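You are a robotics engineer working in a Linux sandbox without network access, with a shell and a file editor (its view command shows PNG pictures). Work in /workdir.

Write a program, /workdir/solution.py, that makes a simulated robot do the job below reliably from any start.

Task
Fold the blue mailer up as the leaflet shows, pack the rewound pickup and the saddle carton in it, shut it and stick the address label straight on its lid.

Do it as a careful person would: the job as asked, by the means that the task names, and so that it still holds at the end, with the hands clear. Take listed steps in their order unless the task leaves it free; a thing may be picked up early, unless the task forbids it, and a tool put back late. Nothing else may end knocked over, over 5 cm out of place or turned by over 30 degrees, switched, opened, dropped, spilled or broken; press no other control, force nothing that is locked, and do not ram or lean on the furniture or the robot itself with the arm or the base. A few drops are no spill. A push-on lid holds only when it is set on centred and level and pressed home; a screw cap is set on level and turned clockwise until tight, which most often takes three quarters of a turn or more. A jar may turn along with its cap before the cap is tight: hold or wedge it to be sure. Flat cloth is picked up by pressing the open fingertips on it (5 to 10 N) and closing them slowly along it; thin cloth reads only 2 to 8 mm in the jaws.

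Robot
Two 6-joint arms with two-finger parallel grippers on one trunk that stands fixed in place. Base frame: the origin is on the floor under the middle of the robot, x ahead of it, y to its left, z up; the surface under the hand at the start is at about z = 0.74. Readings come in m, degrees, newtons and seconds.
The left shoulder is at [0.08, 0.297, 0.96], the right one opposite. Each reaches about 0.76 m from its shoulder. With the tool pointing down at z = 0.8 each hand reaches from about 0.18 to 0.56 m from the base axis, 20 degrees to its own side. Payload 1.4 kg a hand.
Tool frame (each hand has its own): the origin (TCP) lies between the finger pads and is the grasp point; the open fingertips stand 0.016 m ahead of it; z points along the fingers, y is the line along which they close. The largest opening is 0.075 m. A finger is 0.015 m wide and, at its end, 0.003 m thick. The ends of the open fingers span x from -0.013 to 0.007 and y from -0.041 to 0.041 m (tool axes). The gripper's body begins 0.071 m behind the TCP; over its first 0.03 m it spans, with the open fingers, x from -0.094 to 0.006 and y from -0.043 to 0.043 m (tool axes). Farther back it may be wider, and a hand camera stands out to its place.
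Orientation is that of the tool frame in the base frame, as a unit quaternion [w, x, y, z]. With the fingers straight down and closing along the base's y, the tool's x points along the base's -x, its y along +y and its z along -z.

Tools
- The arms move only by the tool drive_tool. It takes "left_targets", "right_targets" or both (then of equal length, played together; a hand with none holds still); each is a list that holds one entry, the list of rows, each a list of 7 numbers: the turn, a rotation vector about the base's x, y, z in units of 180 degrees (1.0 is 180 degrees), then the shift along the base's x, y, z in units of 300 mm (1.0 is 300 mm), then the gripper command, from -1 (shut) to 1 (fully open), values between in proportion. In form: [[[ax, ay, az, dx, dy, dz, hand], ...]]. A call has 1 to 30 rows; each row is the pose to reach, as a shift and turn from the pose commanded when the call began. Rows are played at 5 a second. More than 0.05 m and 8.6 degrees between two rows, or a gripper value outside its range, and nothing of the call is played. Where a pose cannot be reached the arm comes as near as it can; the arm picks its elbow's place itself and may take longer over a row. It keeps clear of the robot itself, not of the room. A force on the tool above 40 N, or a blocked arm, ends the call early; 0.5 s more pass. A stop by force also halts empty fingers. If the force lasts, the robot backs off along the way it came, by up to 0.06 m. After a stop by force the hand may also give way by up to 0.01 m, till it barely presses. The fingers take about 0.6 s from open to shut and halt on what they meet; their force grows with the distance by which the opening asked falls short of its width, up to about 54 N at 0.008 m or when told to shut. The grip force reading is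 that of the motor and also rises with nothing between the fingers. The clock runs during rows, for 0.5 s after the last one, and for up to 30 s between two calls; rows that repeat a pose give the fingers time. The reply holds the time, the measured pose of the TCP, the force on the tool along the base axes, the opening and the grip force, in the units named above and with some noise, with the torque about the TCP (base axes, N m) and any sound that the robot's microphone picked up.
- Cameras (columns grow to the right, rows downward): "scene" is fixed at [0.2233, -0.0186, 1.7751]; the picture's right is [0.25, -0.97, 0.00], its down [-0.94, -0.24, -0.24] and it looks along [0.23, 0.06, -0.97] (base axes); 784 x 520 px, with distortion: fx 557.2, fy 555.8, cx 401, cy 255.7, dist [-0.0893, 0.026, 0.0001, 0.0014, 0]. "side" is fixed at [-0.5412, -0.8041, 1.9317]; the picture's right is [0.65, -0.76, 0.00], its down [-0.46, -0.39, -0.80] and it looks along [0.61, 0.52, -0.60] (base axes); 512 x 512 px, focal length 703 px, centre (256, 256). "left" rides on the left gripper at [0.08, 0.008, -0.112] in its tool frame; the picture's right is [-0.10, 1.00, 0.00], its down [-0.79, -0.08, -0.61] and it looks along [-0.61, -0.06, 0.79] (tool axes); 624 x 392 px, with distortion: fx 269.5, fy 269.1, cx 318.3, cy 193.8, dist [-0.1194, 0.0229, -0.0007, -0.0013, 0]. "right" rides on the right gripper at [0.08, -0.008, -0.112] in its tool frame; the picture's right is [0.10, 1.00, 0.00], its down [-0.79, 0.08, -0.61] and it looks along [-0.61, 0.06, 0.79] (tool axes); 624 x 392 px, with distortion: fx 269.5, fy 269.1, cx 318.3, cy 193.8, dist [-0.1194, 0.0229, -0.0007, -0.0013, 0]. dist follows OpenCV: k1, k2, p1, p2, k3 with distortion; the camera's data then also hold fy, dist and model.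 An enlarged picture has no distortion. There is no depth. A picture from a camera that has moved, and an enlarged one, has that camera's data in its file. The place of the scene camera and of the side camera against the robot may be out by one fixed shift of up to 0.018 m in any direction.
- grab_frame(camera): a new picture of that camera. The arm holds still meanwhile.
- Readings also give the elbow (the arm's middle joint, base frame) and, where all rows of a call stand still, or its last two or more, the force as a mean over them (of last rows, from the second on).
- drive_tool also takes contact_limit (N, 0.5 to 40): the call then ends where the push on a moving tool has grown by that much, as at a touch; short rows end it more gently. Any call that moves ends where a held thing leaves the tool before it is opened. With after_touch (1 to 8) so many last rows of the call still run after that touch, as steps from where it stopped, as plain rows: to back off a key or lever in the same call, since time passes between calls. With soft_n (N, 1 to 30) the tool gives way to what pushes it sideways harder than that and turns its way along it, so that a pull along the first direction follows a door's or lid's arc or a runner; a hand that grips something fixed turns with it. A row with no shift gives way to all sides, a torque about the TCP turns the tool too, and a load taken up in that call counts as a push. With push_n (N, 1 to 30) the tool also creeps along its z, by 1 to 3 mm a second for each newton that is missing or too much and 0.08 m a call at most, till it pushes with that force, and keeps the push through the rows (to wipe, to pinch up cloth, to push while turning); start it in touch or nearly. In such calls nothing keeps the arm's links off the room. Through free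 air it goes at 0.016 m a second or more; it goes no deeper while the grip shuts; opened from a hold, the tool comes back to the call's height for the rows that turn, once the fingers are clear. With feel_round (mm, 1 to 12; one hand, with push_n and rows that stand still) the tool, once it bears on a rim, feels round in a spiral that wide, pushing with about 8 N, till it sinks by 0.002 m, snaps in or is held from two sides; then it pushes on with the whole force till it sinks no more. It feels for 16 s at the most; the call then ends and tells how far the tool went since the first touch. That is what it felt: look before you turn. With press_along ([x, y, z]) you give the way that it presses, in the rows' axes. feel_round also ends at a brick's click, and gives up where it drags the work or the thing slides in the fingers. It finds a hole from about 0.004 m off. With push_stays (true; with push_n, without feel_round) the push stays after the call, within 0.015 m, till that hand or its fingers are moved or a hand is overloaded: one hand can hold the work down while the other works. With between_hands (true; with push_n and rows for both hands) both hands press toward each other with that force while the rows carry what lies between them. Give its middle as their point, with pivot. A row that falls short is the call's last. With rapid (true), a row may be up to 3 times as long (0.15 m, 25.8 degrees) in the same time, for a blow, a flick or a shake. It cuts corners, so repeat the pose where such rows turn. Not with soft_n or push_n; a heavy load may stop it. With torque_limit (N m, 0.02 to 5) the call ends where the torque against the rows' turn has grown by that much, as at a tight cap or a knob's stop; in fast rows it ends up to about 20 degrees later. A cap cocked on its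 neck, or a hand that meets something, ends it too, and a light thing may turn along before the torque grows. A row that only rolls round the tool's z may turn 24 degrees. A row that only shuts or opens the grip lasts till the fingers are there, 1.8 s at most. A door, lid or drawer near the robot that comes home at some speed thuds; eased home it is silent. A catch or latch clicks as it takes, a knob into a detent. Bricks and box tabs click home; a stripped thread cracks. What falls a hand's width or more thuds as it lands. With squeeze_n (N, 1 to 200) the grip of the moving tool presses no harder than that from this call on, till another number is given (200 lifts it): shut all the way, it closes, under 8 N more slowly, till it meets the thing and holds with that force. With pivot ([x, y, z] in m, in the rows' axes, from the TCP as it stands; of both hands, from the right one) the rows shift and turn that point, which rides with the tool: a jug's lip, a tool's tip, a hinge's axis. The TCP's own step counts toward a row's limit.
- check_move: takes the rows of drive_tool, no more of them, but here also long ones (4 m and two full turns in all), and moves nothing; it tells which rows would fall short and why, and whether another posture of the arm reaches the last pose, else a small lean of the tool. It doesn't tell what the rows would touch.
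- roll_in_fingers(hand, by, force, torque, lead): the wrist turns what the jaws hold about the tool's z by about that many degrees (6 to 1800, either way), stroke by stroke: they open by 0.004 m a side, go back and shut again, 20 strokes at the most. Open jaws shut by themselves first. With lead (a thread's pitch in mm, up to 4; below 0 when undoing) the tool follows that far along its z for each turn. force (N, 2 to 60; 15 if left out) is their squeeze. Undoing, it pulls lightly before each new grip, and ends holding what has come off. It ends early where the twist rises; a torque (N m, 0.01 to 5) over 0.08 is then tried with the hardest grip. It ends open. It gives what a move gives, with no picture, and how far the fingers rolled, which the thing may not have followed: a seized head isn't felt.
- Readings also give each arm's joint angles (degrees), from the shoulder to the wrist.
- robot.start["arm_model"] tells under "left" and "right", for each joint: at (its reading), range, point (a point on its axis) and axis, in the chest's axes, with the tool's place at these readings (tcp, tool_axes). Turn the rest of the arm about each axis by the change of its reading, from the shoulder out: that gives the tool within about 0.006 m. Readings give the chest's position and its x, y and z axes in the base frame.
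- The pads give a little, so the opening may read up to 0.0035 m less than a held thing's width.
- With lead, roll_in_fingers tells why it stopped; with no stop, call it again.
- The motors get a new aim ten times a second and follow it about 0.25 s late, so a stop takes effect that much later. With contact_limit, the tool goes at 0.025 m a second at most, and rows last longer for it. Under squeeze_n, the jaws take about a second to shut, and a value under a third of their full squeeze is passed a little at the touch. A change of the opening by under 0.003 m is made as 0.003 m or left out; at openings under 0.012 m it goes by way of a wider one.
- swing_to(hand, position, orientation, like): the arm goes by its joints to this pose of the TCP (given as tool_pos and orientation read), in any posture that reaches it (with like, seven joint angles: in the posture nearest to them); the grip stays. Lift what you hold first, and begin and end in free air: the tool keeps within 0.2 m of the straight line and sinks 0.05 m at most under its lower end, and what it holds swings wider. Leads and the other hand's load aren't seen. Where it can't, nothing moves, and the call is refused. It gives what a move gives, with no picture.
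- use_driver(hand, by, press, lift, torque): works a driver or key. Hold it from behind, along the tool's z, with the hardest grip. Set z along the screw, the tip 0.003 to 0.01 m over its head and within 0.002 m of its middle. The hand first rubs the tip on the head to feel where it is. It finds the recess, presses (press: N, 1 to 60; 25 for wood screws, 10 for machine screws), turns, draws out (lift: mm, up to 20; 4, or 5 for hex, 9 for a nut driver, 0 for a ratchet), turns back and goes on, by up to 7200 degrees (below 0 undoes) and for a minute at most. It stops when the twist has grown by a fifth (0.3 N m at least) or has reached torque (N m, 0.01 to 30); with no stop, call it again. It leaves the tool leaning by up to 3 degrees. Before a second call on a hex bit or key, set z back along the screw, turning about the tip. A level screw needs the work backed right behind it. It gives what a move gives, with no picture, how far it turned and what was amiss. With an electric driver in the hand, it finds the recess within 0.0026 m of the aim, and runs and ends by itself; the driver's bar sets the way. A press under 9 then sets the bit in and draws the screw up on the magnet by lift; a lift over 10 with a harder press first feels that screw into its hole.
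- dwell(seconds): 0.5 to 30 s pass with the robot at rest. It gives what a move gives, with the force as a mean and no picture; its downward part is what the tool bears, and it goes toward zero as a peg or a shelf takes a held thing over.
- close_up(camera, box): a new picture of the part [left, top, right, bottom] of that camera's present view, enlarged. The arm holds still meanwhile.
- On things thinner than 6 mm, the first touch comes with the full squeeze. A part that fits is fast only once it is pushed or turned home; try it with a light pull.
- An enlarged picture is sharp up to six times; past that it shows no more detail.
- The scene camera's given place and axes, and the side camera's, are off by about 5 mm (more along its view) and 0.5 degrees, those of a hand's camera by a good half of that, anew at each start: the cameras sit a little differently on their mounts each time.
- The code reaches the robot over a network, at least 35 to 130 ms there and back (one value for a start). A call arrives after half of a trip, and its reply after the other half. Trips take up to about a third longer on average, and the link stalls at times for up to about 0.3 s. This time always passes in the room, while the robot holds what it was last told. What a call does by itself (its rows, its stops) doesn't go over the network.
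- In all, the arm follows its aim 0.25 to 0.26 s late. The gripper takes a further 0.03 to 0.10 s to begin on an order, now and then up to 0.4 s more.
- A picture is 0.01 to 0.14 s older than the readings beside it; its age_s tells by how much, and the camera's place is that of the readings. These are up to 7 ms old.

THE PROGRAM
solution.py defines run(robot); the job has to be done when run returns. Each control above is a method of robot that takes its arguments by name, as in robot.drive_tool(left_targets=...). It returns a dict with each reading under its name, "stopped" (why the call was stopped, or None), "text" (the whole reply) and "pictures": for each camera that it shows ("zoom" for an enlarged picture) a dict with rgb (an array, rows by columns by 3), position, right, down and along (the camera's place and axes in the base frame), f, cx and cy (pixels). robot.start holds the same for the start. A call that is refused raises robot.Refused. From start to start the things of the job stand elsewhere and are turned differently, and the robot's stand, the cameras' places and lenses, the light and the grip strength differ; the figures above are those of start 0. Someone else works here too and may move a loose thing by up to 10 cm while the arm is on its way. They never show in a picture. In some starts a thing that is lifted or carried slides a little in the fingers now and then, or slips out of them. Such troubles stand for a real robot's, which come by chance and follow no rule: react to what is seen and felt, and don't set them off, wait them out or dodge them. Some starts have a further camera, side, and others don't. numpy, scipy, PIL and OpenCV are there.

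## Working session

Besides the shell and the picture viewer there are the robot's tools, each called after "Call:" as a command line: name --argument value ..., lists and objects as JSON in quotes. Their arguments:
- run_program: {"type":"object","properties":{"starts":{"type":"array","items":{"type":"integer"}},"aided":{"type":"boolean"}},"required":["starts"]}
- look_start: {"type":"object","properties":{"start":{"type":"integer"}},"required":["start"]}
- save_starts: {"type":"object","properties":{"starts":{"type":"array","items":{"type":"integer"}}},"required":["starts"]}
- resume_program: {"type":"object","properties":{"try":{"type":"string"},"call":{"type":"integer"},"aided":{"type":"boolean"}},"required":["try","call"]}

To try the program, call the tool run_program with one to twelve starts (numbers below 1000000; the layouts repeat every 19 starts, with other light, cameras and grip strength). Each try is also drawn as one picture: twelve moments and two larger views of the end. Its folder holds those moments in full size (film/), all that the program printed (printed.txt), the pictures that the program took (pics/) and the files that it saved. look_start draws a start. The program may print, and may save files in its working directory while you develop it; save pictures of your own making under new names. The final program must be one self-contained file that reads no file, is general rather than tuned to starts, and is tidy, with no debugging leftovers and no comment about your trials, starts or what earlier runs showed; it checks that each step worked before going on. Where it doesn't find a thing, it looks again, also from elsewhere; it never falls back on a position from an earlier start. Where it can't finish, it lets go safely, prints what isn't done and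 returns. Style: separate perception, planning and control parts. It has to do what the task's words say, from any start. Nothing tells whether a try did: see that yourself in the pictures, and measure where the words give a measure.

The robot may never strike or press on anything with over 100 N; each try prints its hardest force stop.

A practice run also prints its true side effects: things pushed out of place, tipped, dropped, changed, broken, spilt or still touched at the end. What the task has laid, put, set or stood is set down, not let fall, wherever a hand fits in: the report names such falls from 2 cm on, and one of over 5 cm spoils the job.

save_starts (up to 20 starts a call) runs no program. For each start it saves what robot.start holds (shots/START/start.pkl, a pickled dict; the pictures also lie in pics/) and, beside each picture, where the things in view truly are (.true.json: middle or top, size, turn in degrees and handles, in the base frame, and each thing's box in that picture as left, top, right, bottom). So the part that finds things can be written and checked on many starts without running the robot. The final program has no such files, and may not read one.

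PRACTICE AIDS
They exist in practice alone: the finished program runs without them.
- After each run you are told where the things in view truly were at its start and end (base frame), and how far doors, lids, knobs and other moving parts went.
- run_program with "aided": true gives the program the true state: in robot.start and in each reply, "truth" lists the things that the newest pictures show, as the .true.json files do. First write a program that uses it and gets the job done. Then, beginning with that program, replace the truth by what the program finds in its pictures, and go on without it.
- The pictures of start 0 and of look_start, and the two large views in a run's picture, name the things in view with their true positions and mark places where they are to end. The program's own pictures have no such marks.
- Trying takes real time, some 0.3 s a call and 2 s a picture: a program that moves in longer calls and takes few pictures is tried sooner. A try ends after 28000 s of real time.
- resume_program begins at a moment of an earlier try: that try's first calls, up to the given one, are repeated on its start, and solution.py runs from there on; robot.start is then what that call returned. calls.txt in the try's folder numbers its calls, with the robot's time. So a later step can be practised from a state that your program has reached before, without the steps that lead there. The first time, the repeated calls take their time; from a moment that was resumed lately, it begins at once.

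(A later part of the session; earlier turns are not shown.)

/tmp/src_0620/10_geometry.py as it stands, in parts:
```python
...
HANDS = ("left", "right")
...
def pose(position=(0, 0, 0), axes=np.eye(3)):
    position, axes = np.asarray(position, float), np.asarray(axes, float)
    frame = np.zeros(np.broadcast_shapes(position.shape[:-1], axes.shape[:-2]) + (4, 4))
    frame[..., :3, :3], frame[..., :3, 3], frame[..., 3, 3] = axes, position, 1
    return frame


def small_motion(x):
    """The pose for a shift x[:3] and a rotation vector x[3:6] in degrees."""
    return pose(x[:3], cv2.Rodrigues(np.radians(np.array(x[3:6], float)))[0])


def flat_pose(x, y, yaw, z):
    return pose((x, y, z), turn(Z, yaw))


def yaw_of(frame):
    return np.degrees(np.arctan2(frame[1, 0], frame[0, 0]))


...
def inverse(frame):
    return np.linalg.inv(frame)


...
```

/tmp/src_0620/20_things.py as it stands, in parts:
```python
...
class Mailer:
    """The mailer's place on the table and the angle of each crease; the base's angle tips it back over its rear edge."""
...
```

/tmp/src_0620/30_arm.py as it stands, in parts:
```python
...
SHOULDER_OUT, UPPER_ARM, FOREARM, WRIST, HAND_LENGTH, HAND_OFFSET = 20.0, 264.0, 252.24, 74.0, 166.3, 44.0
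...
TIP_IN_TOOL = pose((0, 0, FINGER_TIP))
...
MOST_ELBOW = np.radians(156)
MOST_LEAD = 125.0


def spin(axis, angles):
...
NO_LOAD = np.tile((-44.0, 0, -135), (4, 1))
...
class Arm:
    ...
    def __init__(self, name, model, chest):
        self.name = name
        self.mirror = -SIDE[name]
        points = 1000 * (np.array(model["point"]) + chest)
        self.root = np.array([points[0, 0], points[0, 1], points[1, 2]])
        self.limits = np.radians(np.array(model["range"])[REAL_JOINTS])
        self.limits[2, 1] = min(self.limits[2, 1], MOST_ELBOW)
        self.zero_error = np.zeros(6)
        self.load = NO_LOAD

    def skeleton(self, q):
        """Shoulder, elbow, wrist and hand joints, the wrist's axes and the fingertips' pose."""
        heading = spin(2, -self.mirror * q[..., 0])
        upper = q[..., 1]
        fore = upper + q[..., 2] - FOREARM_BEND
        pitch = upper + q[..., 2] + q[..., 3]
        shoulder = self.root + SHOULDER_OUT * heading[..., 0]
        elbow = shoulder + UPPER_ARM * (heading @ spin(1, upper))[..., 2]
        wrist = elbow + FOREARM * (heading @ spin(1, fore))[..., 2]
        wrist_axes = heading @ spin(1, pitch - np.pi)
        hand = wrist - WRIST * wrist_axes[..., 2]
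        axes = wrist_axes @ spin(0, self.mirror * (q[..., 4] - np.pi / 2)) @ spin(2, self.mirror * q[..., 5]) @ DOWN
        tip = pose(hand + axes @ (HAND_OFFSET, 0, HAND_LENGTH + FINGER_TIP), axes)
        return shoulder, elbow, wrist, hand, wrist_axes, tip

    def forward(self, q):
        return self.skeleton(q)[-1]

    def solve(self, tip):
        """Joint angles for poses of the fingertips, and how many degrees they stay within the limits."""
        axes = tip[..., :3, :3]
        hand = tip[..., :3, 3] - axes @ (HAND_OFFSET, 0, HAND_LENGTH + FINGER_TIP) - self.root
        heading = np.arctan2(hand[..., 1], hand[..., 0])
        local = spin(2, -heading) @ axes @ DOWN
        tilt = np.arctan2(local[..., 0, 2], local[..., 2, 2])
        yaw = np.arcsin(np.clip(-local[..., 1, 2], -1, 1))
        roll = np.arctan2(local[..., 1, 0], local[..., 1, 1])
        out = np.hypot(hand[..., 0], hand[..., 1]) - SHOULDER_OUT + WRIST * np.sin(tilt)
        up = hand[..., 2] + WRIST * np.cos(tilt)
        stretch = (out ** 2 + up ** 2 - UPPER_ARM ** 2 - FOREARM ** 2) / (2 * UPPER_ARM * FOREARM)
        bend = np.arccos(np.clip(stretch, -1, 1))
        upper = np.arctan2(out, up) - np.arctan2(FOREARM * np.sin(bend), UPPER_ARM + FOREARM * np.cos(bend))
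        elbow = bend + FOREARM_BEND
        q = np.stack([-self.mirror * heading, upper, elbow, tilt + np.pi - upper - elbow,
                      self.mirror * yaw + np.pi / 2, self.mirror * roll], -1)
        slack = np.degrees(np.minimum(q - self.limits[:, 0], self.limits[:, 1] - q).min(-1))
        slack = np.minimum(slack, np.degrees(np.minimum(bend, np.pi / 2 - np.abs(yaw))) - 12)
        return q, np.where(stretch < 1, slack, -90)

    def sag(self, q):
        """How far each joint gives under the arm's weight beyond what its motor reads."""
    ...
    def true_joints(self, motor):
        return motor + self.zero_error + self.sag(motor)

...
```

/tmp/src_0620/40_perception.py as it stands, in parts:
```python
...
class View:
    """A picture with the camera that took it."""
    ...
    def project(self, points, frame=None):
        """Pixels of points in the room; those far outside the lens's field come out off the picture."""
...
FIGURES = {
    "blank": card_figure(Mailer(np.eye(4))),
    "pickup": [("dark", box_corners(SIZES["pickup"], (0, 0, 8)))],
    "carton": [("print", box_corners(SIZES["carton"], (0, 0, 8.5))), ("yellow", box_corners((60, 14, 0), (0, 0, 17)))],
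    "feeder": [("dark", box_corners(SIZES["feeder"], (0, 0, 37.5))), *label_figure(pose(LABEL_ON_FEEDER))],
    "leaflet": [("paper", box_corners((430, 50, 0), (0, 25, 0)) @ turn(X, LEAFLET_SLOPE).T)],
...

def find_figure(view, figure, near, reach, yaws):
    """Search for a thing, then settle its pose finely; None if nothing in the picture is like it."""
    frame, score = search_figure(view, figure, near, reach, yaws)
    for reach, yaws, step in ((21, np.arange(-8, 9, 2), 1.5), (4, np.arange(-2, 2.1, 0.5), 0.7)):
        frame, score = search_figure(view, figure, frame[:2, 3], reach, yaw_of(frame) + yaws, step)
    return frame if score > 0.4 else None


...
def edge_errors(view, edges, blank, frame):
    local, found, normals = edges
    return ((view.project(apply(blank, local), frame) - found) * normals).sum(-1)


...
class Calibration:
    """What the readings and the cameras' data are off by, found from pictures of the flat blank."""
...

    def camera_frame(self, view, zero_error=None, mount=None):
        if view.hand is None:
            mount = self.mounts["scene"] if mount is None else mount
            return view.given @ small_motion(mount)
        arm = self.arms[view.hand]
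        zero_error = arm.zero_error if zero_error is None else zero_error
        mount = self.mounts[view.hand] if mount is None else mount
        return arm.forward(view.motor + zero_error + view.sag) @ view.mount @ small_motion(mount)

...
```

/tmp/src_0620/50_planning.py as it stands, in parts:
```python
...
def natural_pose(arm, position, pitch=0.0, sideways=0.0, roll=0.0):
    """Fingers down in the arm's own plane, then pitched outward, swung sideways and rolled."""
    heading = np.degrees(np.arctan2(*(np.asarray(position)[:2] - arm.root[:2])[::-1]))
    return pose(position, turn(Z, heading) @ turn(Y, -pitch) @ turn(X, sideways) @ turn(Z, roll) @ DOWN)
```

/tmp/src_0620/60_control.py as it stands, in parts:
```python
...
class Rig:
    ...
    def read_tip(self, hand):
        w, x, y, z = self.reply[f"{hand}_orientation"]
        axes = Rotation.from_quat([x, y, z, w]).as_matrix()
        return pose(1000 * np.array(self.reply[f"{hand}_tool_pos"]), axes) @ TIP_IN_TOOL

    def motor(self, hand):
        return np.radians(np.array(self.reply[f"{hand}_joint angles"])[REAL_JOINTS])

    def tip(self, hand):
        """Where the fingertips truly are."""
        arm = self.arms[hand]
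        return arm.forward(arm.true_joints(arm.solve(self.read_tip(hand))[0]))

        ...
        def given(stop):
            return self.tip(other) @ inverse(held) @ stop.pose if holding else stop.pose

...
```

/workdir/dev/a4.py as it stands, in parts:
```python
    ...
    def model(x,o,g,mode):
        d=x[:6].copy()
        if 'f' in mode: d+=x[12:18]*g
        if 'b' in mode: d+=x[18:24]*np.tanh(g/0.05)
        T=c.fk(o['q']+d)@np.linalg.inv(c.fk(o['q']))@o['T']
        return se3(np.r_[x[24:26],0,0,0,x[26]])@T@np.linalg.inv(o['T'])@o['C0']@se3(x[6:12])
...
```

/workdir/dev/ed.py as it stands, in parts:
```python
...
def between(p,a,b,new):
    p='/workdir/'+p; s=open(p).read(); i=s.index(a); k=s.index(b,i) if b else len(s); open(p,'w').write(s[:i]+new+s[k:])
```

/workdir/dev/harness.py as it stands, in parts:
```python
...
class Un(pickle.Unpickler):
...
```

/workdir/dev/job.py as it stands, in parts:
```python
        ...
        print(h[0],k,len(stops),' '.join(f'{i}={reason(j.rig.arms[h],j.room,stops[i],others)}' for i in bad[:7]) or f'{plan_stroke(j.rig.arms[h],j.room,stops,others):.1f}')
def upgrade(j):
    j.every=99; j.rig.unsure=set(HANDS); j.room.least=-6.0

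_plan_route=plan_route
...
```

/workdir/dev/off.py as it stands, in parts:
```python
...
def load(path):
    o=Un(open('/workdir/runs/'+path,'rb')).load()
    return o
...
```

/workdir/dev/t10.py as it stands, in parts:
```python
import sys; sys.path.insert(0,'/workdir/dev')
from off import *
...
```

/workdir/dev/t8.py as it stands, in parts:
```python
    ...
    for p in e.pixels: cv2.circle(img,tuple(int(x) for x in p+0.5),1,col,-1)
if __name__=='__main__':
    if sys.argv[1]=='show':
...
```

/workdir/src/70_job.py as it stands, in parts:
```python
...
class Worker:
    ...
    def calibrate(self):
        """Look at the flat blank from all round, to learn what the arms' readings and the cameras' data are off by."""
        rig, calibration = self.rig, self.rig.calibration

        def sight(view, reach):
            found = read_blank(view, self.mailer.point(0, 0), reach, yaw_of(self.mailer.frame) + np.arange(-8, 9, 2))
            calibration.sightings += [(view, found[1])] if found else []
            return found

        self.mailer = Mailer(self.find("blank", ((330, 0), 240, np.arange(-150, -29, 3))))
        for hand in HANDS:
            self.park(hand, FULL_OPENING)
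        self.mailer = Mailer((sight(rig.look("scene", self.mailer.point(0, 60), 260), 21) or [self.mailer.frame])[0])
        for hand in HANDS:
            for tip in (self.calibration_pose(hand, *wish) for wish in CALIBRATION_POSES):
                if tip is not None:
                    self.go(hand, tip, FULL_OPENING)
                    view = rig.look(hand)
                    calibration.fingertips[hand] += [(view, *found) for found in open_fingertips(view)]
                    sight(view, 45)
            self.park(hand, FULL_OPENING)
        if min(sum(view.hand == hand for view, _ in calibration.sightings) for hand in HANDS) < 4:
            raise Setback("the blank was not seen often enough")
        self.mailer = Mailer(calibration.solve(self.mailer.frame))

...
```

```bash
cd /workdir && cat > /tmp/cal1.py <<'EOF'
import sys,json; sys.path.insert(0,'/workdir/dev'); from off import *
np.set_printoptions(precision=1,suppress=True,linewidth=200)
D=Un(open('/tmp/cal.pkl','rb')).load()
def solve(n,spread,fixed=False,robust_prior=True,extra=None,mean=0):
    arms,S,F,true,bel=D[n]; cal=Calibration(arms); blank=true if fixed else bel
    def unpack(x):
        zero={"left":np.radians(x[:6]),"right":np.radians(x[6:12]),None:None}; mounts={"left":x[12:18],"right":x[18:24],None:x[24:30]}
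        return zero,mounts,blank@flat_pose(*x[30:],0)
    def errors(x):
        zero,mounts,frame=unpack(x); parts=[]
        for view,edges in S:
            parts.append(edge_errors(view,edges,frame,cal.camera_frame(view,zero[view.hand],mounts[view.hand]))*3/np.sqrt(len(edges[0])))
        for h in HANDS:
            for view,point,pixel in F[h]: parts.append(view.project(point,view.mount@small_motion(mounts[h]))-pixel)
        r=np.concatenate(parts); p=np.r_[(x-mean)/spread,extra(arms,zero) if extra else []]
        soft=lambda r: np.sign(r)*np.sqrt(2*(np.sqrt(1+r*r)-1))
        return np.r_[soft(p) if robust_prior else p,soft(r)]
    r=least_squares(errors,np.zeros(33),x_scale=spread,max_nfev=30)
    return r.x,unpack(r.x)[2],(r.fun[33:]**2).sum()
if __name__=='__main__':
  spread=np.r_[[3]*12,([2.5]*3+[0.3]*3)*2,[11]*3,[0.5]*3,0.5,0.5,0.3]; X_=[]
  for n in D:
    x,f,c=solve(n,spread,True,False); X_.append(x); arms=D[n][0]; e=[]
    for i,h in enumerate(HANDS):
        a=arms[h]; q=a.solve(natural_pose(a,(330,a.mirror*150,820)))[0]; e.append((a.forward(q+np.radians(x[6*i:6*i+6])+a.sag(q))-a.forward(q))[:3,3])
    print(n,x[:6],x[6:12],x[24:30],'tip',*e,round(c))
  X_=np.array(X_); J=np.r_[X_[:,:6],X_[:,6:12]]; print(J.mean(0),J.std(0)); print(np.round(np.corrcoef(J.T),1)); print(X_[:,24:30].mean(0),X_[:,24:30].std(0)); M=np.r_[X_[:,12:18],X_[:,18:24]]; print(M.mean(0),M.std(0))
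EOF
time python3 /tmp/cal1.py
```

```text
21 [-1.2  0.1  0.2  2.9  2.4 -3.7] [ 1.1 -0.7  0.3 -0.8  0.5 -0.1] [-6.2 -0.3 11.7  0.1 -0.3 -0.6] tip [-5.8 22.2 -0.9] [ 0.   4.8 -0.7] 546
23 [-0.2  0.2 -0.5  1.1  0.1 -0.6] [-1.3  0.5 -0.4  2.1  0.6  0.2] [ 0.8  4.   8.5 -0.1  0.2  1.1] tip [-2.4  3.1 -1.5] [ -4.1 -12.4  -2.5] 283
24 [ 0.4 -1.7  1.  -2.8 -0.5  3.5] [-1.8  0.1 -0.4  1.  -1.5 -0.2] [ 1.7 -1.6 16.4 -0.   0.1  0.1] tip [  4.5 -10.1   0.7] [-0.2 -5.9 -1. ] 215
25 [ 0.5 -0.9  0.6 -1.3  0.5 -1.6] [-0.2 -0.8  0.7 -0.4  1.4  2.5] [-0.7 10.4  3.2 -0.4  0.1  0.5] tip [ 2.3 -1.6 -0.9] [-0.1 -4.  -1.3] 156
27 [-0.  -0.7  0.2 -1.4 -0.7 -2.6] [ 1.  -1.1  1.2 -3.1  1.2  3.6] [-1.2 -1.  15.8 -0.1 -0.2 -0.4] tip [ 4.5 -2.6 -1.2] [ 4.4  7.8 -2.8] 296
29 [-0.1 -0.4  0.2  0.6  0.8  0.4] [-1.4 -0.8  0.9  0.4 -1.1  4.9] [ 0.5 -1.5  5.5  0.   0.1  0.6] tip [-2.2  4.6 -0.7] [-5.7 -3.4 -1.3] 152
30 [ 0.6 -1.3  1.5 -3.4 -1.4 -4.5] [-1.9 -0.2  0.4  0.3 -2.3  0.7] [-7.7  4.6  7.7 -0.1 -0.2  1.3] tip [ 4.3 -7.4 -3.5] [-3.3 -4.3 -2.7] 158
33 [-1.7  0.2 -0.1  1.2 -0.9  1.8] [ 0.7 -1.6  1.7 -3.1 -0.2 -1. ] [ 4.6 -0.9  9.9  0.   0.1 -1.2] tip [-3.1  7.1 -2.2] [ 2.9  6.2 -2. ] 400
35 [-0.9  0.9 -1.7  2.6 -0.8 -5.7] [ 0.3 -0.3  0.   0.2  2.1  0.4] [-1.7  0.7 13.9 -0.1 -0.1  0.3] tip [0.  7.7 0.1] [ 0.7 -4.6 -1.1] 219
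36 [ 0.8 -0.7  0.3 -1.   2.  -1.7] [ 0.3 -0.4  0.  -0.2  1.2 -0.4] [-0.5  1.5 14.7 -0.1  0.   0.2] tip [ 4.4  1.  -0.6] [ 1.6 -2.4 -1.1] 118
37 [ 1.6 -1.3  1.1 -3.5  2.4 -1.1] [-0.3 -0.9  1.  -2.2 -1.2  2.2] [-2.9  6.6 13.3 -0.2 -0.2 -0. ] tip [ 8.7 -5.6 -1.8] [ 1.8  5.2 -2.8] 297
38 [ 0.8 -1.1  0.4 -3.7 -1.7 -0. ] [-0.8  0.8 -1.8  2.8  3.2  3.6] [ 3.4 -3.8  9.1  0.   0.3  1.1] tip [  8.5 -16.4  -0.5] [  2.  -12.4   0.9] 445
39 [ 1.6 -2.1  2.  -4.7  0.6 -0.5] [ 0.2 -0.9  0.8 -1.4  1.3  2.1] [ 3.5  3.3  8.5 -0.1  0.2 -0. ] tip [  6.8 -11.3  -1.3] [ 2.3 -0.2 -1.8] 200
41 [ 1.1 -1.  -0.1 -1.1  2.2 -4.5] [ 1.6 -1.4  0.9 -1.9  3.5  0.5] [ 0.7 -0.9  5.9  0.1  0.  -0.2] tip [8.1 0.3 2.2] [5.2 0.7 0.2] 239
45 [ 1.8 -0.6  0.3 -1.6  2.8 -2.5] [-1.2  0.3 -0.2  0.5 -0.3 -4.4] [-1.7  3.9 17.6 -0.2  0.   0.7] tip [ 5.3 -1.7 -1.6] [ 1.2 -9.1 -3.3] 317
47 [ 0.9 -1.1  0.8 -1.8  1.7  1.5] [-0.3 -0.7  0.8 -1.2  0.2  1.1] [11.6 -1.1 13.6 -0.   0.5  0.7] tip [ 3.2 -2.4 -1.3] [ 1.  -1.1 -2.5] 96
48 [-0.1 -0.2 -0.   0.6  0.9  0.4] [-1.5 -0.5  0.7  0.2 -1.2  4.2] [-1.8  0.7 18.4  0.  -0.   0.6] tip [-1.4  4.2 -1.3] [-4.6 -3.7 -2.1] 215
50 [ 1.2 -2.4  2.6 -4.9  0.5  2.9] [-1.2 -0.4  0.3 -0.2 -1.4  0.8] [ 0.3 -2.3 15.4  0.  -0.1  0.6] tip [  5.  -11.3  -1.6] [-0.6 -1.9 -1.7] 191
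51 [-0.6  1.7 -2.7  4.1  2.4 -2. ] [ 0.2 -0.9  0.7 -1.5 -0.5 -1.3] [-1.2 -4.9 13.4  0.2 -0.1 -1. ] tip [ 0.7 13.3  0.7] [ 2.   3.  -1.4] 145
53 [ 0.9 -0.9  0.5 -1.3  2.2 -2.7] [ 0.8 -0.6  0.6 -2.2  0.7 -0.6] [-5.4 -4.7 14.1  0.1 -0.2 -0.4] tip [ 5.   1.8 -0.5] [ 4.7  4.1 -3.3] 102
56 [ 1.6 -1.3  0.9 -3.4  2.1 -1.1] [-0.4 -0.8  0.8 -2.  -1.1  2.2] [-0.6  8.7 13.6 -0.3  0.   0.1] tip [ 8.8 -6.2 -1.4] [ 1.9  4.7 -2.9] 179
[ 0.1 -0.6  0.4 -0.8  0.5 -0.1] [1.  0.8 0.9 2.1 1.5 2.5]
[[ 1.  -0.7  0.5 -0.7  0.5 -0.2]
 [-0.7  1.  -0.9  0.9  0.  -0.2]
 [ 0.5 -0.9  1.  -0.9 -0.2  0.3]
 [-0.7  0.9 -0.9  1.   0.1 -0.1]
 [ 0.5  0.  -0.2  0.1  1.  -0.1]
 [-0.2 -0.2  0.3 -0.1 -0.1  1. ]]
[-0.2  1.  11.9 -0.1  0.   0.2] [4.  4.1 4.1 0.1 0.2 0.7]
[-0.2 -0.2 -1.   0.   0.1 -0. ] [1.7 1.9 3.  0.3 0.3 0.1]
real	0m14.632s
user	0m27.339s
sys	0m0.090s
```

```bash
cd /workdir && cat > /tmp/cal2.py <<'EOF'
import sys,json; sys.path.insert(0,'/workdir/dev'); from off import *
np.set_printoptions(precision=1,suppress=True,linewidth=220)
D=Un(open('/tmp/cal.pkl','rb')).load()
soft=lambda r: np.sign(r)*np.sqrt(2*(np.sqrt(1+r*r)-1))
def fit(n,h,model,sp):
    arms,S,F,true,bel=D[n]; a=arms[h]; S=[s for s in S if s[0].hand==h]
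    spread=np.r_[[3]*6,[2.5]*3,[0.3]*3,sp]
    def errors(x):
        parts=[edge_errors(v,e,true,model(a,v,np.radians(x[:6]),x[12:])@v.mount@small_motion(x[6:12]))*3/np.sqrt(len(e[0])) for v,e in S]
        parts+=[v.project(p,v.mount@small_motion(x[6:12]))-px for v,p,px in F[h]]
        return np.r_[x/spread,soft(np.concatenate(parts))]
    r=least_squares(errors,np.zeros(len(spread)),x_scale=spread,max_nfev=30); return r.x,(r.fun**2).sum()
def per_view(n,h):
    arms,S,F,true,bel=D[n]; c=0
    for v,e in S:
        if v.hand==h:
            r=least_squares(lambda x:soft(edge_errors(v,e,true,v.frame@small_motion(x))*3/np.sqrt(len(e[0]))),np.zeros(6)); c+=(r.fun**2).sum()
    return c
M={'A':(lambda a,v,z,x:a.forward(v.motor+z+v.sag),[]),
 'base':(lambda a,v,z,x:pose(x)@a.forward(v.motor+z+v.sag),[15]*3),
 'tool':(lambda a,v,z,x:a.forward(v.motor+z+v.sag)@pose(x),[15]*3),
 'toolrot':(lambda a,v,z,x:a.forward(v.motor+z+v.sag)@small_motion(np.r_[0,0,0,x]),[3]*3),
 'sag':(lambda a,v,z,x:a.forward(v.motor+z+v.sag*(1+np.array([0,x[0],0,x[1],x[2],0]))),[1]*3),
 'gear':(lambda a,v,z,x:a.forward(v.motor+z+v.sag+(v.motor-[0,0.5,1.7,1,1.57,0])*x/100),[2]*6),
 'basetilt':(lambda a,v,z,x:pose(a.root)@small_motion(np.r_[0,0,0,x,0])@pose(-a.root)@a.forward(v.motor+z+v.sag),[2]*2),
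}
if __name__=='__main__':
  tot={k:0 for k in M}
  for n in (21,33,38,45,27,51,50,39,37,23):
    for h in HANDS:
        o=[]
        for k,(m,sp) in M.items():
            x,c=fit(n,h,m,sp); tot[k]+=c; o.append(f'{k}:{c:.0f}')
        print(n,h[0],f'floor {per_view(n,h):.0f}',*o,flush=True)
  print(tot)
EOF
time python3 /tmp/cal2.py
```

```text
21 l floor 12 A:693 base:137 tool:673 toolrot:681 sag:282 gear:217 basetilt:644
21 r floor 5 A:121 base:108 tool:108 toolrot:118 sag:115 gear:107 basetilt:117
33 l floor 8 A:70 base:64 tool:68 toolrot:69 sag:67 gear:62 basetilt:67
33 r floor 9 A:438 base:280 tool:394 toolrot:433 sag:340 gear:281 basetilt:388
38 l floor 7 A:690 base:62 tool:670 toolrot:663 sag:216 gear:136 basetilt:679
38 r floor 3 A:56 base:21 tool:41 toolrot:48 sag:49 gear:39 basetilt:51
45 l floor 7 A:61 base:25 tool:40 toolrot:53 sag:52 gear:41 basetilt:48
45 r floor 13 A:379 base:185 tool:361 toolrot:376 sag:244 gear:204 basetilt:318
27 l floor 4 A:115 base:88 tool:105 toolrot:113 sag:111 gear:107 basetilt:108
27 r floor 7 A:319 base:129 tool:307 toolrot:312 sag:174 gear:151 basetilt:300
51 l floor 2 A:121 base:59 tool:104 toolrot:118 sag:105 gear:81 basetilt:101
51 r floor 10 A:68 base:37 tool:63 toolrot:65 sag:59 gear:53 basetilt:66
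50 l floor 2 A:95 base:72 tool:79 toolrot:87 sag:92 gear:85 basetilt:91
50 r floor 7 A:141 base:100 tool:134 toolrot:138 sag:120 gear:113 basetilt:122
39 l floor 3 A:179 base:121 tool:168 toolrot:175 sag:163 gear:147 basetilt:167
39 r floor 5 A:47 base:45 tool:43 toolrot:44 sag:41 gear:38 basetilt:35
37 l floor 4 A:112 base:73 tool:107 toolrot:108 sag:100 gear:92 basetilt:101
37 r floor 9 A:280 base:163 tool:279 toolrot:273 sag:205 gear:175 basetilt:240
23 l floor 5 A:100 base:42 tool:78 toolrot:98 sag:74 gear:54 basetilt:87
23 r floor 8 A:400 base:56 tool:361 toolrot:393 sag:186 gear:144 basetilt:316
{'A': np.float64(4484.381350673658), 'base': np.float64(1867.8392448281552), 'tool': np.float64(4183.308620926764), 'toolrot': np.float64(4364.499955197359), 'sag': np.float64(2795.590245749599), 'gear': np.float64(2326.9948189017546), 'basetilt': np.float64(4047.7822619625804)}
real	0m21.387s
user	0m38.580s
sys	0m0.051s
```

```bash
cd /workdir && cat > /tmp/cal3.py <<'EOF'
import sys; sys.path.insert(0,'/tmp'); from cal2 import *
R=[]
for n in D:
    for h in HANDS:
        x,c=fit(n,h,*M['base']); a=D[n][0][h]; q=a.solve(natural_pose(a,(330,a.mirror*150,820)))[0]
        e=(a.forward(q+np.radians(x[:6])+a.sag(q))-a.forward(q))[:3,3]+x[12:]
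        R.append(np.r_[x,e]); 
        if n in (21,33,38,45,27,51,50,39,37,23): print(n,h[0],x[:6],x[12:],'tip',e,round(c))
R=np.array(R); print(R.mean(0)); print(R.std(0))
EOF
python3 /tmp/cal3.py
```

```text
21 l [ 0.4 -0.3  0.4  4.5  2.2 -3.1] [20.1 -3.2 -3.3] tip [ 3.8 14.4 -1. ] 137
21 r [-0.  -1.4  0.8 -0.5  0.6 -0.2] [-1.4  5.1 -2. ] tip [-1.1  3.  -0.7] 108
23 l [ 0.1 -1.4  0.6  1.8 -0.1  0. ] [10.9 -1.6 -4.8] tip [ 1.9  2.1 -1. ] 42
23 r [-0.2 -0.9 -0.5  3.9  0.3  0.7] [13.2 -0.9 -8.6] tip [ 2.4 -8.6 -1.8] 56
27 l [-0.6 -0.9 -0.  -1.1 -0.7 -3.4] [-8.  -4.  -2.5] tip [-0.9 -3.5 -1.7] 88
27 r [ 0.6 -0.9  0.7 -3.5  1.4  3.5] [-9.7 -3.8 -0.6] tip [-0.   3.4 -3.1] 129
33 l [-0.8 -0.2  0.3  1.1 -0.9  1.8] [ 4.7 -0.8 -0.3] tip [-2.2  3.2 -2.2] 64
33 r [-0.  -1.2  0.8 -3.2 -0.2 -1.1] [-9.6 -3.9 -1.1] tip [-0.1  1.1 -2.2] 280
37 l [ 0.3 -1.1  0.6 -3.4  2.2 -2.1] [-13.4  -4.9  -0.6] tip [ 1.2 -4.8 -1.8] 73
37 r [-0.3 -0.9 -0.1 -1.6 -1.1  2. ] [-7.4 -5.1 -4.2] tip [-1.2  2.1 -3. ] 163
38 l [-0.9 -0.7 -0.2 -5.1 -1.6 -0.6] [-23.2  -0.4   1.1] tip [ -1.4 -12.   -0.5] 62
38 r [ 1.2 -1.6  0.9  2.6  3.   4.1] [17.4 -1.2 -6.6] tip [ 4.6 -9.  -2.2] 21
39 l [-0.2 -1.1  0.6 -4.5  0.5 -1.6] [-17.9  -2.6   0.7] tip [-0.3 -7.7 -0.9] 121
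39 r [ 0.4 -1.1  0.9 -1.3  1.4  1.9] [-0.1  0.9 -0.8] tip [ 1.3  0.8 -1.9] 45
45 l [ 0.4 -1.1  0.3 -0.9  2.8 -2.8] [-4.8 -6.4 -3.1] tip [ 2.8 -0.  -1.9] 25
45 r [-0.2 -1.1  0.4  1.6 -0.1 -4.3] [ 9.3  3.8 -5.7] tip [ 4.  -3.9 -3.2] 185
50 l [-0.2 -1.4  0.7 -4.3  0.6  2.3] [-14.7  -3.2  -0.6] tip [  0.3 -10.2  -1.2] 72
50 r [-0.6 -1.2  0.6  0.3 -1.3  0.9] [ 4.7 -1.2 -4. ] tip [ 0.8 -1.2 -2.1] 100
51 l [ 0.8 -1.1  0.6  3.6  2.2 -1.3] [18.3 -3.  -5.1] tip [ 3.9  9.3 -0.8] 59
51 r [-0.4 -1.2  0.3 -1.3 -0.5 -1.3] [-4.8  0.7 -2.9] tip [ 0.4  1.5 -1.9] 37
[ 0.  -1.2  0.7 -0.6  0.5 -0.1 -0.2 -0.2 -1.1 -0.   0.  -0.   0.2 -2.1 -2.6  1.  -1.3 -1.7]
[ 0.5  0.4  0.5  2.3  1.5  2.6  1.7  1.8  3.   0.2  0.2  0.1 10.2  3.5  2.4  2.1  5.   1.1]
```

```bash
cd /workdir && cat > /tmp/t.py <<'EOF'
import sys; sys.path.insert(0,'/tmp'); from cal2 import *
for n in (21,38,39,51):
    j=job(f'{"099" if n<38 else "106"}_start{n}/ck_raise_walls.pkl'); rig=j.rig
    for h in HANDS:
        a=rig.arms[h]; x,c=fit(n,h,*M['base']); print(n,h,a.root,'fk-read',(a.forward(rig.motor(h))-rig.read_tip(h))[:3,3],'shift',x[12:],np.degrees(rig.motor(h)-a.solve(rig.read_tip(h))[0]))
EOF
python3 /tmp/t.py; grep -n "motor(" src/*.py dev/harness.py dev/job.py
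```

```text
21 left [ 60.1 300.  960.1] fk-read [0.2 0.1 0. ] shift [20.1 -3.2 -3.3] [-0.   0.  -0.  -0.  -0.1 -0. ]
21 right [  60.1 -300.   960.1] fk-read [ 0.5 -0.1  0.4] shift [-1.4  5.1 -2. ] [-0.   0.  -0.1  0.1 -0.  -0. ]
38 left [ 60.  300.  960.2] fk-read [ 0.  -0.5  0.2] shift [-23.2  -0.4   1.1] [ 0.1  0.1 -0.3  0.3  0.  -0.1]
38 right [  60.  -300.   960.2] fk-read [ 0.  -0.2  0.3] shift [17.4 -1.2 -6.6] [-0.  -0.1  0.1 -0.  -0.  -0.1]
39 left [ 60.  299.8 960.1] fk-read [ 0.  -0.2 -0.1] shift [-17.9  -2.6   0.7] [ 0.  -0.1  0.2 -0.3  0.   0.1]
39 right [  60.  -300.2  960.1] fk-read [ 0.3 -0.3  0.1] shift [-0.1  0.9 -0.8] [-0.  -0.1  0.1 -0.1  0.  -0. ]
51 left [ 60.1 300.1 960. ] fk-read [-0.4  0.2 -0.2] shift [18.3 -3.  -5.1] [-0.   0.   0.   0.1 -0.  -0. ]
51 right [  60.1 -299.9  960. ] fk-read [0.4 0.2 0.3] shift [-4.8  0.7 -2.9] [ 0.   0.  -0.1  0.1 -0.  -0. ]
src/60_control.py:28:    def motor(self, hand):
```

```bash
cd /workdir && cat > /tmp/cal4.py <<'EOF'
import sys; sys.path.insert(0,'/tmp'); from cal2 import *
def comp(a,v,z,x):
    T=a.forward(v.motor+z+v.sag); T[:3,3]=a.forward(v.motor+z*[1,1,1,0,0,0]+v.sag)[:3,3]; return T
def sagged(c):
    def sag(a,q):
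        shoulder,elbow,wrist,hand,axes,tip=a.skeleton(q); g=tip[:3,3]+tip[:3,:3]@(-42,0,-116)
        loads=[((shoulder+elbow)/2,1.4),((elbow+wrist)/2,1.0),((wrist+hand)/2,0.45),(hand,0.4),(g,0.7)]
        m=lambda j,ax,cs:sum((np.cross(at-j,-0.00981*ms*Z)*ax).sum(-1) for at,ms in cs)
        return np.array([0,m(shoulder,axes[:,1],loads),m(elbow,axes[:,1],loads[1:]),m(wrist,axes[:,1],loads[2:]),m(hand,a.mirror*axes[:,0],loads[4:]),m(hand,a.mirror*-tip[:3,2],loads[4:])])
    return sag
for n in D:
    for v,e in D[n][1]:
        if v.hand: v.mom=sagged(0)(D[n][0][v.hand],v.motor)
print(np.array([v.mom for v,e in D[38][1] if v.hand]))
N=(21,33,38,45,27,51,50,39,37,23)
def total(m,sp): return sum(fit(n,h,m,sp)[1] for n in N for h in HANDS)
print('comp',total(comp,[]))
def base(c): return (lambda a,v,z,x:pose(x)@a.forward(v.motor+z+np.radians(v.mom*c)),[15]*3)
c0=np.array([0,0.07,0,0.6,0.35,0]); f0=total(*base(c0)); print(f0)
for i,d in ((1,0.05),(2,0.08),(3,0.3),(4,0.3),(5,0.5)):
    e=np.eye(6)[i]*d; a,b=total(*base(c0-e)),total(*base(c0+e)); s=(a-b)/(2*(a+b-2*f0)); c0=c0+e*np.clip(s,-2,2); f0=total(*base(c0)); print(i,round(a),round(b),np.round(c0,3).tolist(),round(f0),flush=True)
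EOF
time python3 /tmp/cal4.py
```

```text
[[ 0.   9.2  5.1 -0.   0.  -0. ]
 [ 0.   5.2  4.7  0.4  0.2  0. ]
 [ 0.  10.9  4.8 -0.2 -0.1  0. ]
 [ 0.   6.6  4.8  0.6 -0.2  0. ]
 [ 0.  11.   4.6 -0.4  0.2 -0. ]
 [ 0.   5.3  5.   0.5  0.  -0. ]
 [ 0.  11.5  4.8 -0.2  0.  -0. ]
 [ 0.   4.6  4.2  0.8  0.   0. ]
 [ 0.  11.2  5.4  0.5  0.2  0. ]
 [ 0.  11.5  5.5  0.6 -0.2  0. ]
 [ 0.  11.   5.5  0.5  0.  -0. ]
 [ 0.   9.6  5.   0.8  0.   0. ]]
comp 5839.772594216952
1867.8392448281552
1 1908 1889 [0.0, 0.078, 0.0, 0.6, 0.35, 0.0] 1867
2 1891 1868 [0.0, 0.078, 0.038, 0.6, 0.35, 0.0] 1864
3 1989 1922 [0.0, 0.078, 0.038, 0.655, 0.35, 0.0] 1861
4 1862 1876 [0.0, 0.078, 0.038, 0.655, 0.213, 0.0] 1860
5 1859 1860 [0.0, 0.078, 0.038, 0.655, 0.213, -1.0] 1859
real	0m43.025s
user	1m21.938s
sys	0m0.057s
```

```bash
cd /workdir && cat > /tmp/cal5.py <<'EOF'
import sys; sys.path.insert(0,'/tmp'); from cal2 import *
def solve(n,zs,ss,couple,robust=True,mean=np.zeros(6)):
    arms,S,F,true,bel=D[n]; blank=bel
    spread=np.r_[np.tile(np.r_[zs,ss,[2.5]*3,[0.3]*3],2),[8]*3,[0.5]*3,30,30,5]
    def unpack(x):
        P={}
        for h,p in zip(HANDS,x[:30].reshape(2,15)):
            z=np.radians(p[:6]+mean); a=arms[h]; sh=p[6:9].copy()
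            if couple==1: sh[0]+=256*z[3]
            if couple==2:
                q=np.radians([0,20,95,65,90,0]); sh-=(a.forward(q+z*[0,0,0,1,1,1])-a.forward(q))[:3,3]
            P[h]=(z,sh,p[9:])
        return P,x[30:36],blank@flat_pose(*x[36:],0)
    def errors(x):
        P,sc,frame=unpack(x); parts=[]
        for v,e in S:
            if v.hand: z,sh,m=P[v.hand]; c=pose(sh)@arms[v.hand].forward(v.motor+z+v.sag)@v.mount@small_motion(m)
            else: c=v.given@small_motion(sc)
            parts.append(edge_errors(v,e,frame,c)*3/np.sqrt(len(e[0])))
        for h in HANDS: parts+=[v.project(p,v.mount@small_motion(P[h][2]))-px for v,p,px in F[h]]
        return np.r_[soft(x/spread) if robust else x/spread,soft(np.concatenate(parts))]
    r=least_squares(errors,np.zeros(39),x_scale=spread,max_nfev=30); f=unpack(r.x)[2]
    return np.r_[(f-true)[:2,3],yaw_of(inverse(true)@f),(r.fun**2).sum(),r.x[35]],r.x
if __name__=='__main__':
  print('old',np.std([np.r_[(D[n][4]-D[n][3])[:2,3],yaw_of(inverse(D[n][3])@D[n][4])] for n in D],0))
  m=np.array([0,-1.2,0.7,0,0,0])
  for name,a in dict(free=([0.6,0.5,0.6,2.5,1.8,2.6],[12,4,3],0,True,m),c1=([0.6,0.5,0.6,2.5,1.8,2.6],[3,4,3],1,True,m),c2=([0.6,0.5,0.6,2.5,1.8,2.6],[3,3,3],2,True,m),c2n=([0.6,0.5,0.6,2.5,1.8,2.6],[3,3,3],2,False,m),c1m0=([0.6,1,0.8,2.5,1.8,2.6],[3,4,3],1,True)).items():
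    R=[solve(n,*a) for n in D]; E=np.array([r[0] for r in R]); X_=np.array([r[1] for r in R]); J=np.r_[X_[:,:15],X_[:,15:30]]
    print(name,'mean',E.mean(0),'std',E.std(0),'max',np.abs(E).max(0),'| par',J.mean(0)[:9],J.std(0)[:9],flush=True)
EOF
time python3 /tmp/cal5.py
```

```text
old [7.3 7.  1.3]
free mean [ -1.    1.8   0.  156.8   0. ] std [ 5.5  2.5  0.3 70.3  0.3] max [  9.6   6.4   0.8 349.    0.8] | par [ 0.   0.1 -0.  -0.7  0.5 -0.1 -0.8 -0.2 -2.1] [0.4 0.2 0.3 2.3 1.5 2.6 7.4 2.4 1.9]
c1 mean [ -3.1   1.8   0.  156.3   0. ] std [ 1.7  2.5  0.3 70.4  0.3] max [  7.2   6.4   0.6 348.6   0.6] | par [ 0.   0.1 -0.  -0.7  0.5 -0.1  0.  -0.2 -2.1] [0.4 0.2 0.3 2.3 1.5 2.6 0.5 2.4 1.9]
c2 mean [ -3.1   0.3   0.  156.3   0. ] std [ 1.8  2.3  0.3 71.   0.3] max [  7.6   4.4   0.6 349.3   0.6] | par [ 0.   0.1 -0.  -0.7  0.5 -0.1  0.  -0.1 -2.3] [0.4 0.2 0.3 2.3 1.5 2.6 0.5 2.1 1.3]
c2n mean [ -3.2   0.3   0.  161.2   0. ] std [ 1.7  2.4  0.3 71.3  0.2] max [  7.8   4.4   0.6 352.1   0.6] | par [ 0.   0.1 -0.  -0.7  0.5 -0.1 -0.  -0.  -2.2] [0.3 0.2 0.3 2.3 1.5 2.6 0.6 1.9 1.2]
c1m0 mean [ -2.6   1.6   0.  158.    0. ] std [ 1.8  2.4  0.3 69.9  0.2] max [  7.    5.9   0.6 348.7   0.6] | par [ 0.  -0.9  0.5 -0.6  0.5 -0.1  0.  -0.2 -1.8] [0.4 0.3 0.4 2.2 1.5 2.6 0.5 2.3 1.9]
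real	1m22.678s
user	2m36.764s
sys	0m0.314s
```

```bash
cd /workdir && cat > /tmp/e3.py <<'EOF'
import sys; sys.path.insert(0,'dev'); from ed import *
A='src/30_arm.py'; P='src/40_perception.py'; C='src/60_control.py'; J='src/70_job.py'
sub(A,"MOST_LEAD = 125.0\n","MOST_LEAD = 125.0\nPOINTING_DOWN = np.radians((0, 20, 95, 65, 90, 0))\n")
sub(A,'''        self.zero_error = np.zeros(6)
        self.load = NO_LOAD
''','''        self.zero_error, self.shift = np.zeros(6), np.zeros(3)
        self.load = NO_LOAD

    def set_errors(self, zero_error, shift):
        """With the hand pointing down its place is read about right, so that a shift of the whole arm goes with the wrist's errors."""
        askew = POINTING_DOWN + zero_error * (0, 0, 0, 1, 1, 1)
        self.zero_error, self.shift = zero_error, shift + (self.forward(POINTING_DOWN) - self.forward(askew))[:3, 3]
''')
sub(A,"shoulder = self.root + SHOULDER_OUT","shoulder = self.root + self.shift + SHOULDER_OUT")
sub(A,"FINGER_TIP) - self.root\n","FINGER_TIP) - self.root - self.shift\n")
between(P,'    def camera_frame(self, view, zero_error=None','def find_figure','''    def camera_frame(self, view):
        if view.hand is None:
            return view.given @ small_motion(self.mounts["scene"])
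        arm = self.arms[view.hand]
        return arm.forward(view.motor + arm.zero_error + view.sag) @ view.mount @ small_motion(self.mounts[view.hand])

    def solve(self, blank):
        """Fit the arms' errors, the cameras' mounts and the blank's pose; gives that pose."""
        spread = np.r_[([0.6, 1, 0.8, 2.5, 1.8, 2.6] + [3] * 3 + [2.5] * 3 + [0.3] * 3) * 2, [9] * 3, [0.5] * 3, 30, 30, 5]

        def adopt(x):
            for hand, part in zip(HANDS, x[:30].reshape(2, 15)):
                self.arms[hand].set_errors(np.radians(part[:6]), part[6:9])
                self.mounts[hand] = part[9:]
            self.mounts["scene"] = x[30:36]
            return blank @ flat_pose(*x[36:], 0)

        def errors(x):
            frame = adopt(x)
            edges = [edge_errors(view, edges, frame, self.camera_frame(view)) * 3 / np.sqrt(len(edges[0])) for view, edges in self.sightings]
            tips = [view.project(point, view.mount @ small_motion(self.mounts[hand])) - pixel
                    for hand in HANDS for view, point, pixel in self.fingertips[hand]]
            return np.concatenate([x / spread] + edges + tips)

        return adopt(least_squares(errors, np.zeros(len(spread)), x_scale=spread, loss="soft_l1", max_nfev=25).x)


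''')
between(C,'        return pose(1000 * np.array(self.reply[f"{hand}_tool_pos"]), axes)','    def tip(self','''        return pose(1000 * np.array(self.reply[f"{hand}_tool_pos"]) + self.arms[hand].shift, axes) @ TIP_IN_TOOL

    def calibrate(self, blank):
        blank = self.calibration.solve(blank)
        self.command = {hand: pose(arm.shift) @ self.command[hand] for hand, arm in self.arms.items()}
        return blank

''')
sub(J,"Mailer(calibration.solve(self.mailer.frame))","Mailer(rig.calibrate(self.mailer.frame))")
sub('dev/job.py',"def upgrade(j):\n","def upgrade(j):\n    for a in j.rig.arms.values(): a.__dict__.setdefault('shift',np.zeros(3))\n")
EOF
python3 /tmp/e3.py; grep -n "\.root\|REAL_JOINTS\|def force\|\.force(" src/*.py | cut -c1-140; cat > /tmp/t.py <<'EOF'
import sys; sys.path.insert(0,'/tmp'); from cal2 import *
E=[]
for n in D:
    arms,S,F,true,bel=D[n]
    for a in arms.values(): a.shift=np.zeros(3); a.zero_error=np.zeros(6)
    c=Calibration(arms); c.sightings=S; c.fingertips=F; t=time.time(); f=c.solve(bel@flat_pose(10,-10,1,0)); E.append(np.r_[(f-true)[:2,3],yaw_of(inverse(true)@f),time.time()-t])
    if n==38:
        pic=json.load(open('runs/106_start38/pics/340_left.json')); pic['rgb']=cv2.imread('runs/106_start38/pics/340_left.png')[...,::-1].copy(); v=View(pic); a=arms['left']; v.hand='left'; v.mount=S[1][0].mount
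        v.motor=a.solve(pose(a.shift)@v.given@inverse(v.mount))[0]; v.sag=a.sag(v.motor); v.frame=c.camera_frame(v); v.arms=np.zeros((0,4))
        print(a.forward(a.true_joints(v.motor))[:3,3],find_figure(v,FIGURES['carton'],(595,366),30,np.arange(100,140,8)))
print(np.mean(E,0),np.std(E,0))
EOF
python3 /tmp/t.py; sed -n '/===== fold_flaps/,$p' runs/106_start53/log.txt | cut -c1-190 | grep -v "^CK\|^cost" | head -70
```

```text
src/30_arm.py:9:REAL_JOINTS = [0, 1, 3, 4, 5, 6]
src/30_arm.py:58:        self.root = np.array([points[0, 0], points[0, 1], points[1, 2]])
src/30_arm.py:59:        self.limits = np.radians(np.array(model["range"])[REAL_JOINTS])
src/30_arm.py:75:        shoulder = self.root + self.shift + SHOULDER_OUT * heading[..., 0]
src/30_arm.py:90:        hand = tip[..., :3, 3] - axes @ (HAND_OFFSET, 0, HAND_LENGTH + FINGER_TIP) - self.root - self.shift
src/50_planning.py:205:    heading = np.degrees(np.arctan2(*(np.asarray(position)[:2] - arm.root[:2])[::-1]))
src/60_control.py:29:        return np.radians(np.array(self.reply[f"{hand}_joint angles"])[REAL_JOINTS])
src/60_control.py:39:    def force(self, hand):
[622.5 336.4 806.5] [[ -0.4  -0.9   0.  589. ]
 [  0.9  -0.4   0.  363. ]
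 [  0.    0.    1.  740. ]
 [  0.    0.    0.    1. ]]
[-0.7 -0.2 -0.3  0.7] [7.7 6.7 1.3 0.1]
===== fold_flaps
l [10] 14 0.6
WAY left strokes[] (411,185,-49)->(300,180,-60) 1@-90c-180 1@-93c177 1@-96c174 1@-101c169
[277] seen l d[2,4,0]y0 
[278] 4/4 l[-29,-52,44] e[1,1,1] F[0,1,1] o2.3 M[-1,1]y-0t0 
[279] 5/5 l[-107,-133,44] e[3,3,2] F[3,2,2] o2.3 M[0,6]y0t1 
[280] 4/4 l[-33,-53,83] e[-3,0,-2] F[-1,1,0] o44.5 M[0,6]y0t0 
[281] seen l d[1,7,0]y1 
WAY right lid_hold_stroke['right',-52,-1,91,91] (306,183,-59) 52@-1c-179
[284] seen r d[0,-2,-1]y-0 
[285] 4/4 r[60,51,108] e[1,1,3] F[0,-3,2] o2.3 M[0,3]y-0t0 
[286] 2/2 r[60,51,105] e[1,1,1] F[0,-3,6] o2.3 M[0,3]y-0t0 
WAY left tuck_stroke[10] (305,182,-59) 12@135c-91 0@-180c-90
[288] seen l d[0,5,2]y-1 
[289] 2/2 l[10,52,199] e[0,1,0] F[1,1,1] o0.0 M[0,-1]y0t0 
[311] push 4.7N H[-1,-2,0]r[1,0,1]o2.3 l[10,11,144] e[0,6,3] F[1,0,6] o0.0 M[1,-3]y2t0 tuck=115/120
[314] 4/4 l[10,14,186] e[0,0,-3] F[-1,-1,-2] o0.0 M[1,-3]y1t0 tuck=68/67
[315] seen l d[0,-1,0]y1 lid=4 tuck=65
WAY right edge_hold_stroke['front',(30,-93),42,0,-1,12] (309,185,-58) 1@-90c-0
[320] seen r d[0,-1,1]y-1 
[321] 4/4 r[29,-53,44] e[-1,-1,2] F[1,-1,-1] o2.3 M[0,2]y-0t0 
[322] 1/1 r[28,-55,42] e[-2,-3,0] F[1,-1,11] o2.3 M[0,2]y-0t0 
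WAY left wing_stroke['left'] (308,184,-60) 36@130c6 48@150c11 60@160c16 60@160c16
[324] seen l d[3,-2,-3]y-1 
[325] 2/2 l[-107,53,87] e[-2,0,-2] F[-1,1,0] o0.0 M[-1,2]y0t0 
[343] push 1.6N H[-2,-4,0]r[-1,0,0]o2.3 l[-45,32,105] e[-2,2,0] F[-3,1,-2] o0.0 M[0,1]y0t0 lw=151/155
[346] 4/4 l[-91,13,102] e[1,-1,0] F[2,-1,1] o0.0 M[0,1]y0t0 lw=88/88
[347] seen l d[-1,2,1]y1 lw=87
WAY left edge_hold_stroke['front',(-30,-93),42,0,1,12] (309,183,-60) 1@-90c180
[352] seen l d[-2,1,0]y1 
[353] 4/4 l[-29,-52,45] e[1,0,2] F[0,0,2] o2.3 M[1,1]y-0t0 
[354] 1/1 l[-28,-52,44] e[2,0,1] F[0,0,12] o2.3 M[1,1]y-0t0 
WAY right wing_stroke['right'] (309,185,-59) 60@-10c-106 72@-30c-125 60@-30c-128
[356] seen r d[-1,-3,-4]y-1 
[357] 2/2 r[106,59,82] e[1,0,-7] F[0,5,-2] o0.7 M[1,2]y0t1 
[379] push 3.7N H[0,0,0]r[0,0,3]o2.3 r[43,43,106] e[6,6,-1] F[2,-6,-2] o0.7 M[-4,8]y4t0 rw=60/155 lid=-26/-5
[382] 4/4 r[92,12,97] e[-1,-2,-5] F[-1,2,-1] o0.7 M[-3,7]y4t0 rw=37/88
[383] seen r d[-4,7,0]y3 rw=36
WAY left edge_hold_stroke['front',(-30,-93),42,0,1,12] (311,191,-57) 1@-90c-180
[386] seen l d[0,2,5]y2 rw=37
[387] 4/4 l[-29,-52,43] e[1,0,1] F[0,0,1] o2.3 M[-1,1]y-0t0 
[388] 1/1 l[-29,-53,43] e[1,-1,0] F[0,0,11] o2.3 M[-1,1]y-0t0 
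WAY right wing_stroke['right'] (313,192,-55) 48@-15c-126 60@-20c-123 72@-20c-118 60@-20c-123
[390] seen r d[1,-3,0]y1 rw=34
[391] 2/2 r[105,37,84] e[1,-1,-4] F[0,4,-2] o0.7 M[-1,2]y-1t0 
[403] push 3.3N H[1,-2,0]r[0,0,0]o2.3 r[47,42,111] e[6,11,5] F[1,5,-2] o0.7 M[-1,2]y0t0 rw=0/155 lid=-17/-5
[406] 4/4 r[91,13,100] e[-1,-1,-2] F[-1,-1,-1] o0.7 M[-1,2]y0t0 rw=12/88
[407] seen r d[-1,2,-6]y-1 rw=0?9!12
WAY left edge_hold_stroke['front',(-30,-93),42,0,1,12] (312,192,-56) 1@-90c-180
[410] seen l d[0,2,5]y1 rw=0!12
[411] 4/4 l[-30,-52,44] e[0,0,1] F[0,-1,0] o2.3 M[0,-1]y-0t0 rw=12/0
[412] 1/1 l[-29,-53,44] e[1,-1,1] F[0,0,13] o2.3 M[0,-1]y-0t0 rw=12/0
WAY right wing_stroke['right'] (313,193,-55) 60@-20c-123 72@-20c-118 60@-20c-123
[414] seen r d[0,-5,0]y-0 rw=0!12
[415] 2/2 r[105,61,84] e[0,-1,-5] F[1,3,0] o0.7 M[0,2]y0t0 rw=18/0
[429] push 0.3N H[1,-2,0]r[-1,0,0]o2.3 r[47,34,107] e[5,2,2] F[1,-6,1] o0.7 M[0,2]y0t0 rw=-1/155 lid=-14/-5
[432] 4/4 r[91,15,102] e[-1,1,0] F[-1,-2,-1] o0.7 M[0,2]y0t0 rw=11/88
[433] seen r d[0,4,-5]y-0 rw=0?8!11
WAY left edge_hold_stroke['front',(-30,-93),42,0,1,12] (313,192,-55) 1@-90c-180
[436] seen l d[-1,2,5]y1 rw=0!11
[437] 4/4 l[-29,-52,42] e[1,0,0] F[0,0,0] o2.5 M[0,0]y-0t0 rw=11/0
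[438] 1/1 l[-29,-53,42] e[1,-1,-1] F[0,1,10] o2.5 M[0,0]y-0t0 rw=11/0
WAY right wing_stroke['right'] (314,194,-54) 60@-20c-123 72@-20c-118 60@-20c-123
[440] UNSEEN r d[0,0,0]y0 rw=0!11
[441] seen s d[2,9,-1]y-0 OFF[-1,-9]y-0 rw=1!11
[442] 2/2 r[105,61,84] e[0,-1,-5] F[1,5,0] o0.7 M[-1,-9]y-0t0 rw=11/1
[456] push 1.6N H[1,-1,0]r[0,0,0]o2.5 r[44,37,108] e[4,4,3] F[1,-7,2] o0.7 M[-1,-9]y-0t0 rw=-3/155 lid=-14/-5
[459] 4/4 r[92,13,98] e[-1,-1,-4] F[-1,-1,-1] o0.7 M[-1,-9]y-0t0 rw=9/88
[460] seen r d[-3,-9,-3]y-1 rw=0?11!9
[465] seen s d[2,-2,5]y1 lid=0!-12 rw=7Traceback (most recent call last):
  File "/tmp/e3.py", line 16, in <module>
    between(P,'    def camera_frame(self, view, zero_error=None','def find_figure','''    def camera_frame(self, view):
    ~~~~~~~^^^^^^^^^^^^^^^^^^^^^^^^^^^^^^^^^^^^^^^^^^^^^^^^^^^^^^^^^^^^^^^^^^^^^^^^^^^^^^^^^^^^^^^^^^^^^^^^^^^^^^^^^^^^
            if view.hand is None:
            ^^^^^^^^^^^^^^^^^^^^^
    ...<24 lines>...
    
    
    ''')
    ^^^^
  File "/workdir/dev/ed.py", line 4, in between
    p='/workdir/'+p; s=open(p).read(); i=s.index(a); k=s.index(b,i) if b else len(s); open(p,'w').write(s[:i]+new+s[k:])
                                                       ~~~~~~~^^^^^
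ValueError: substring not found
```

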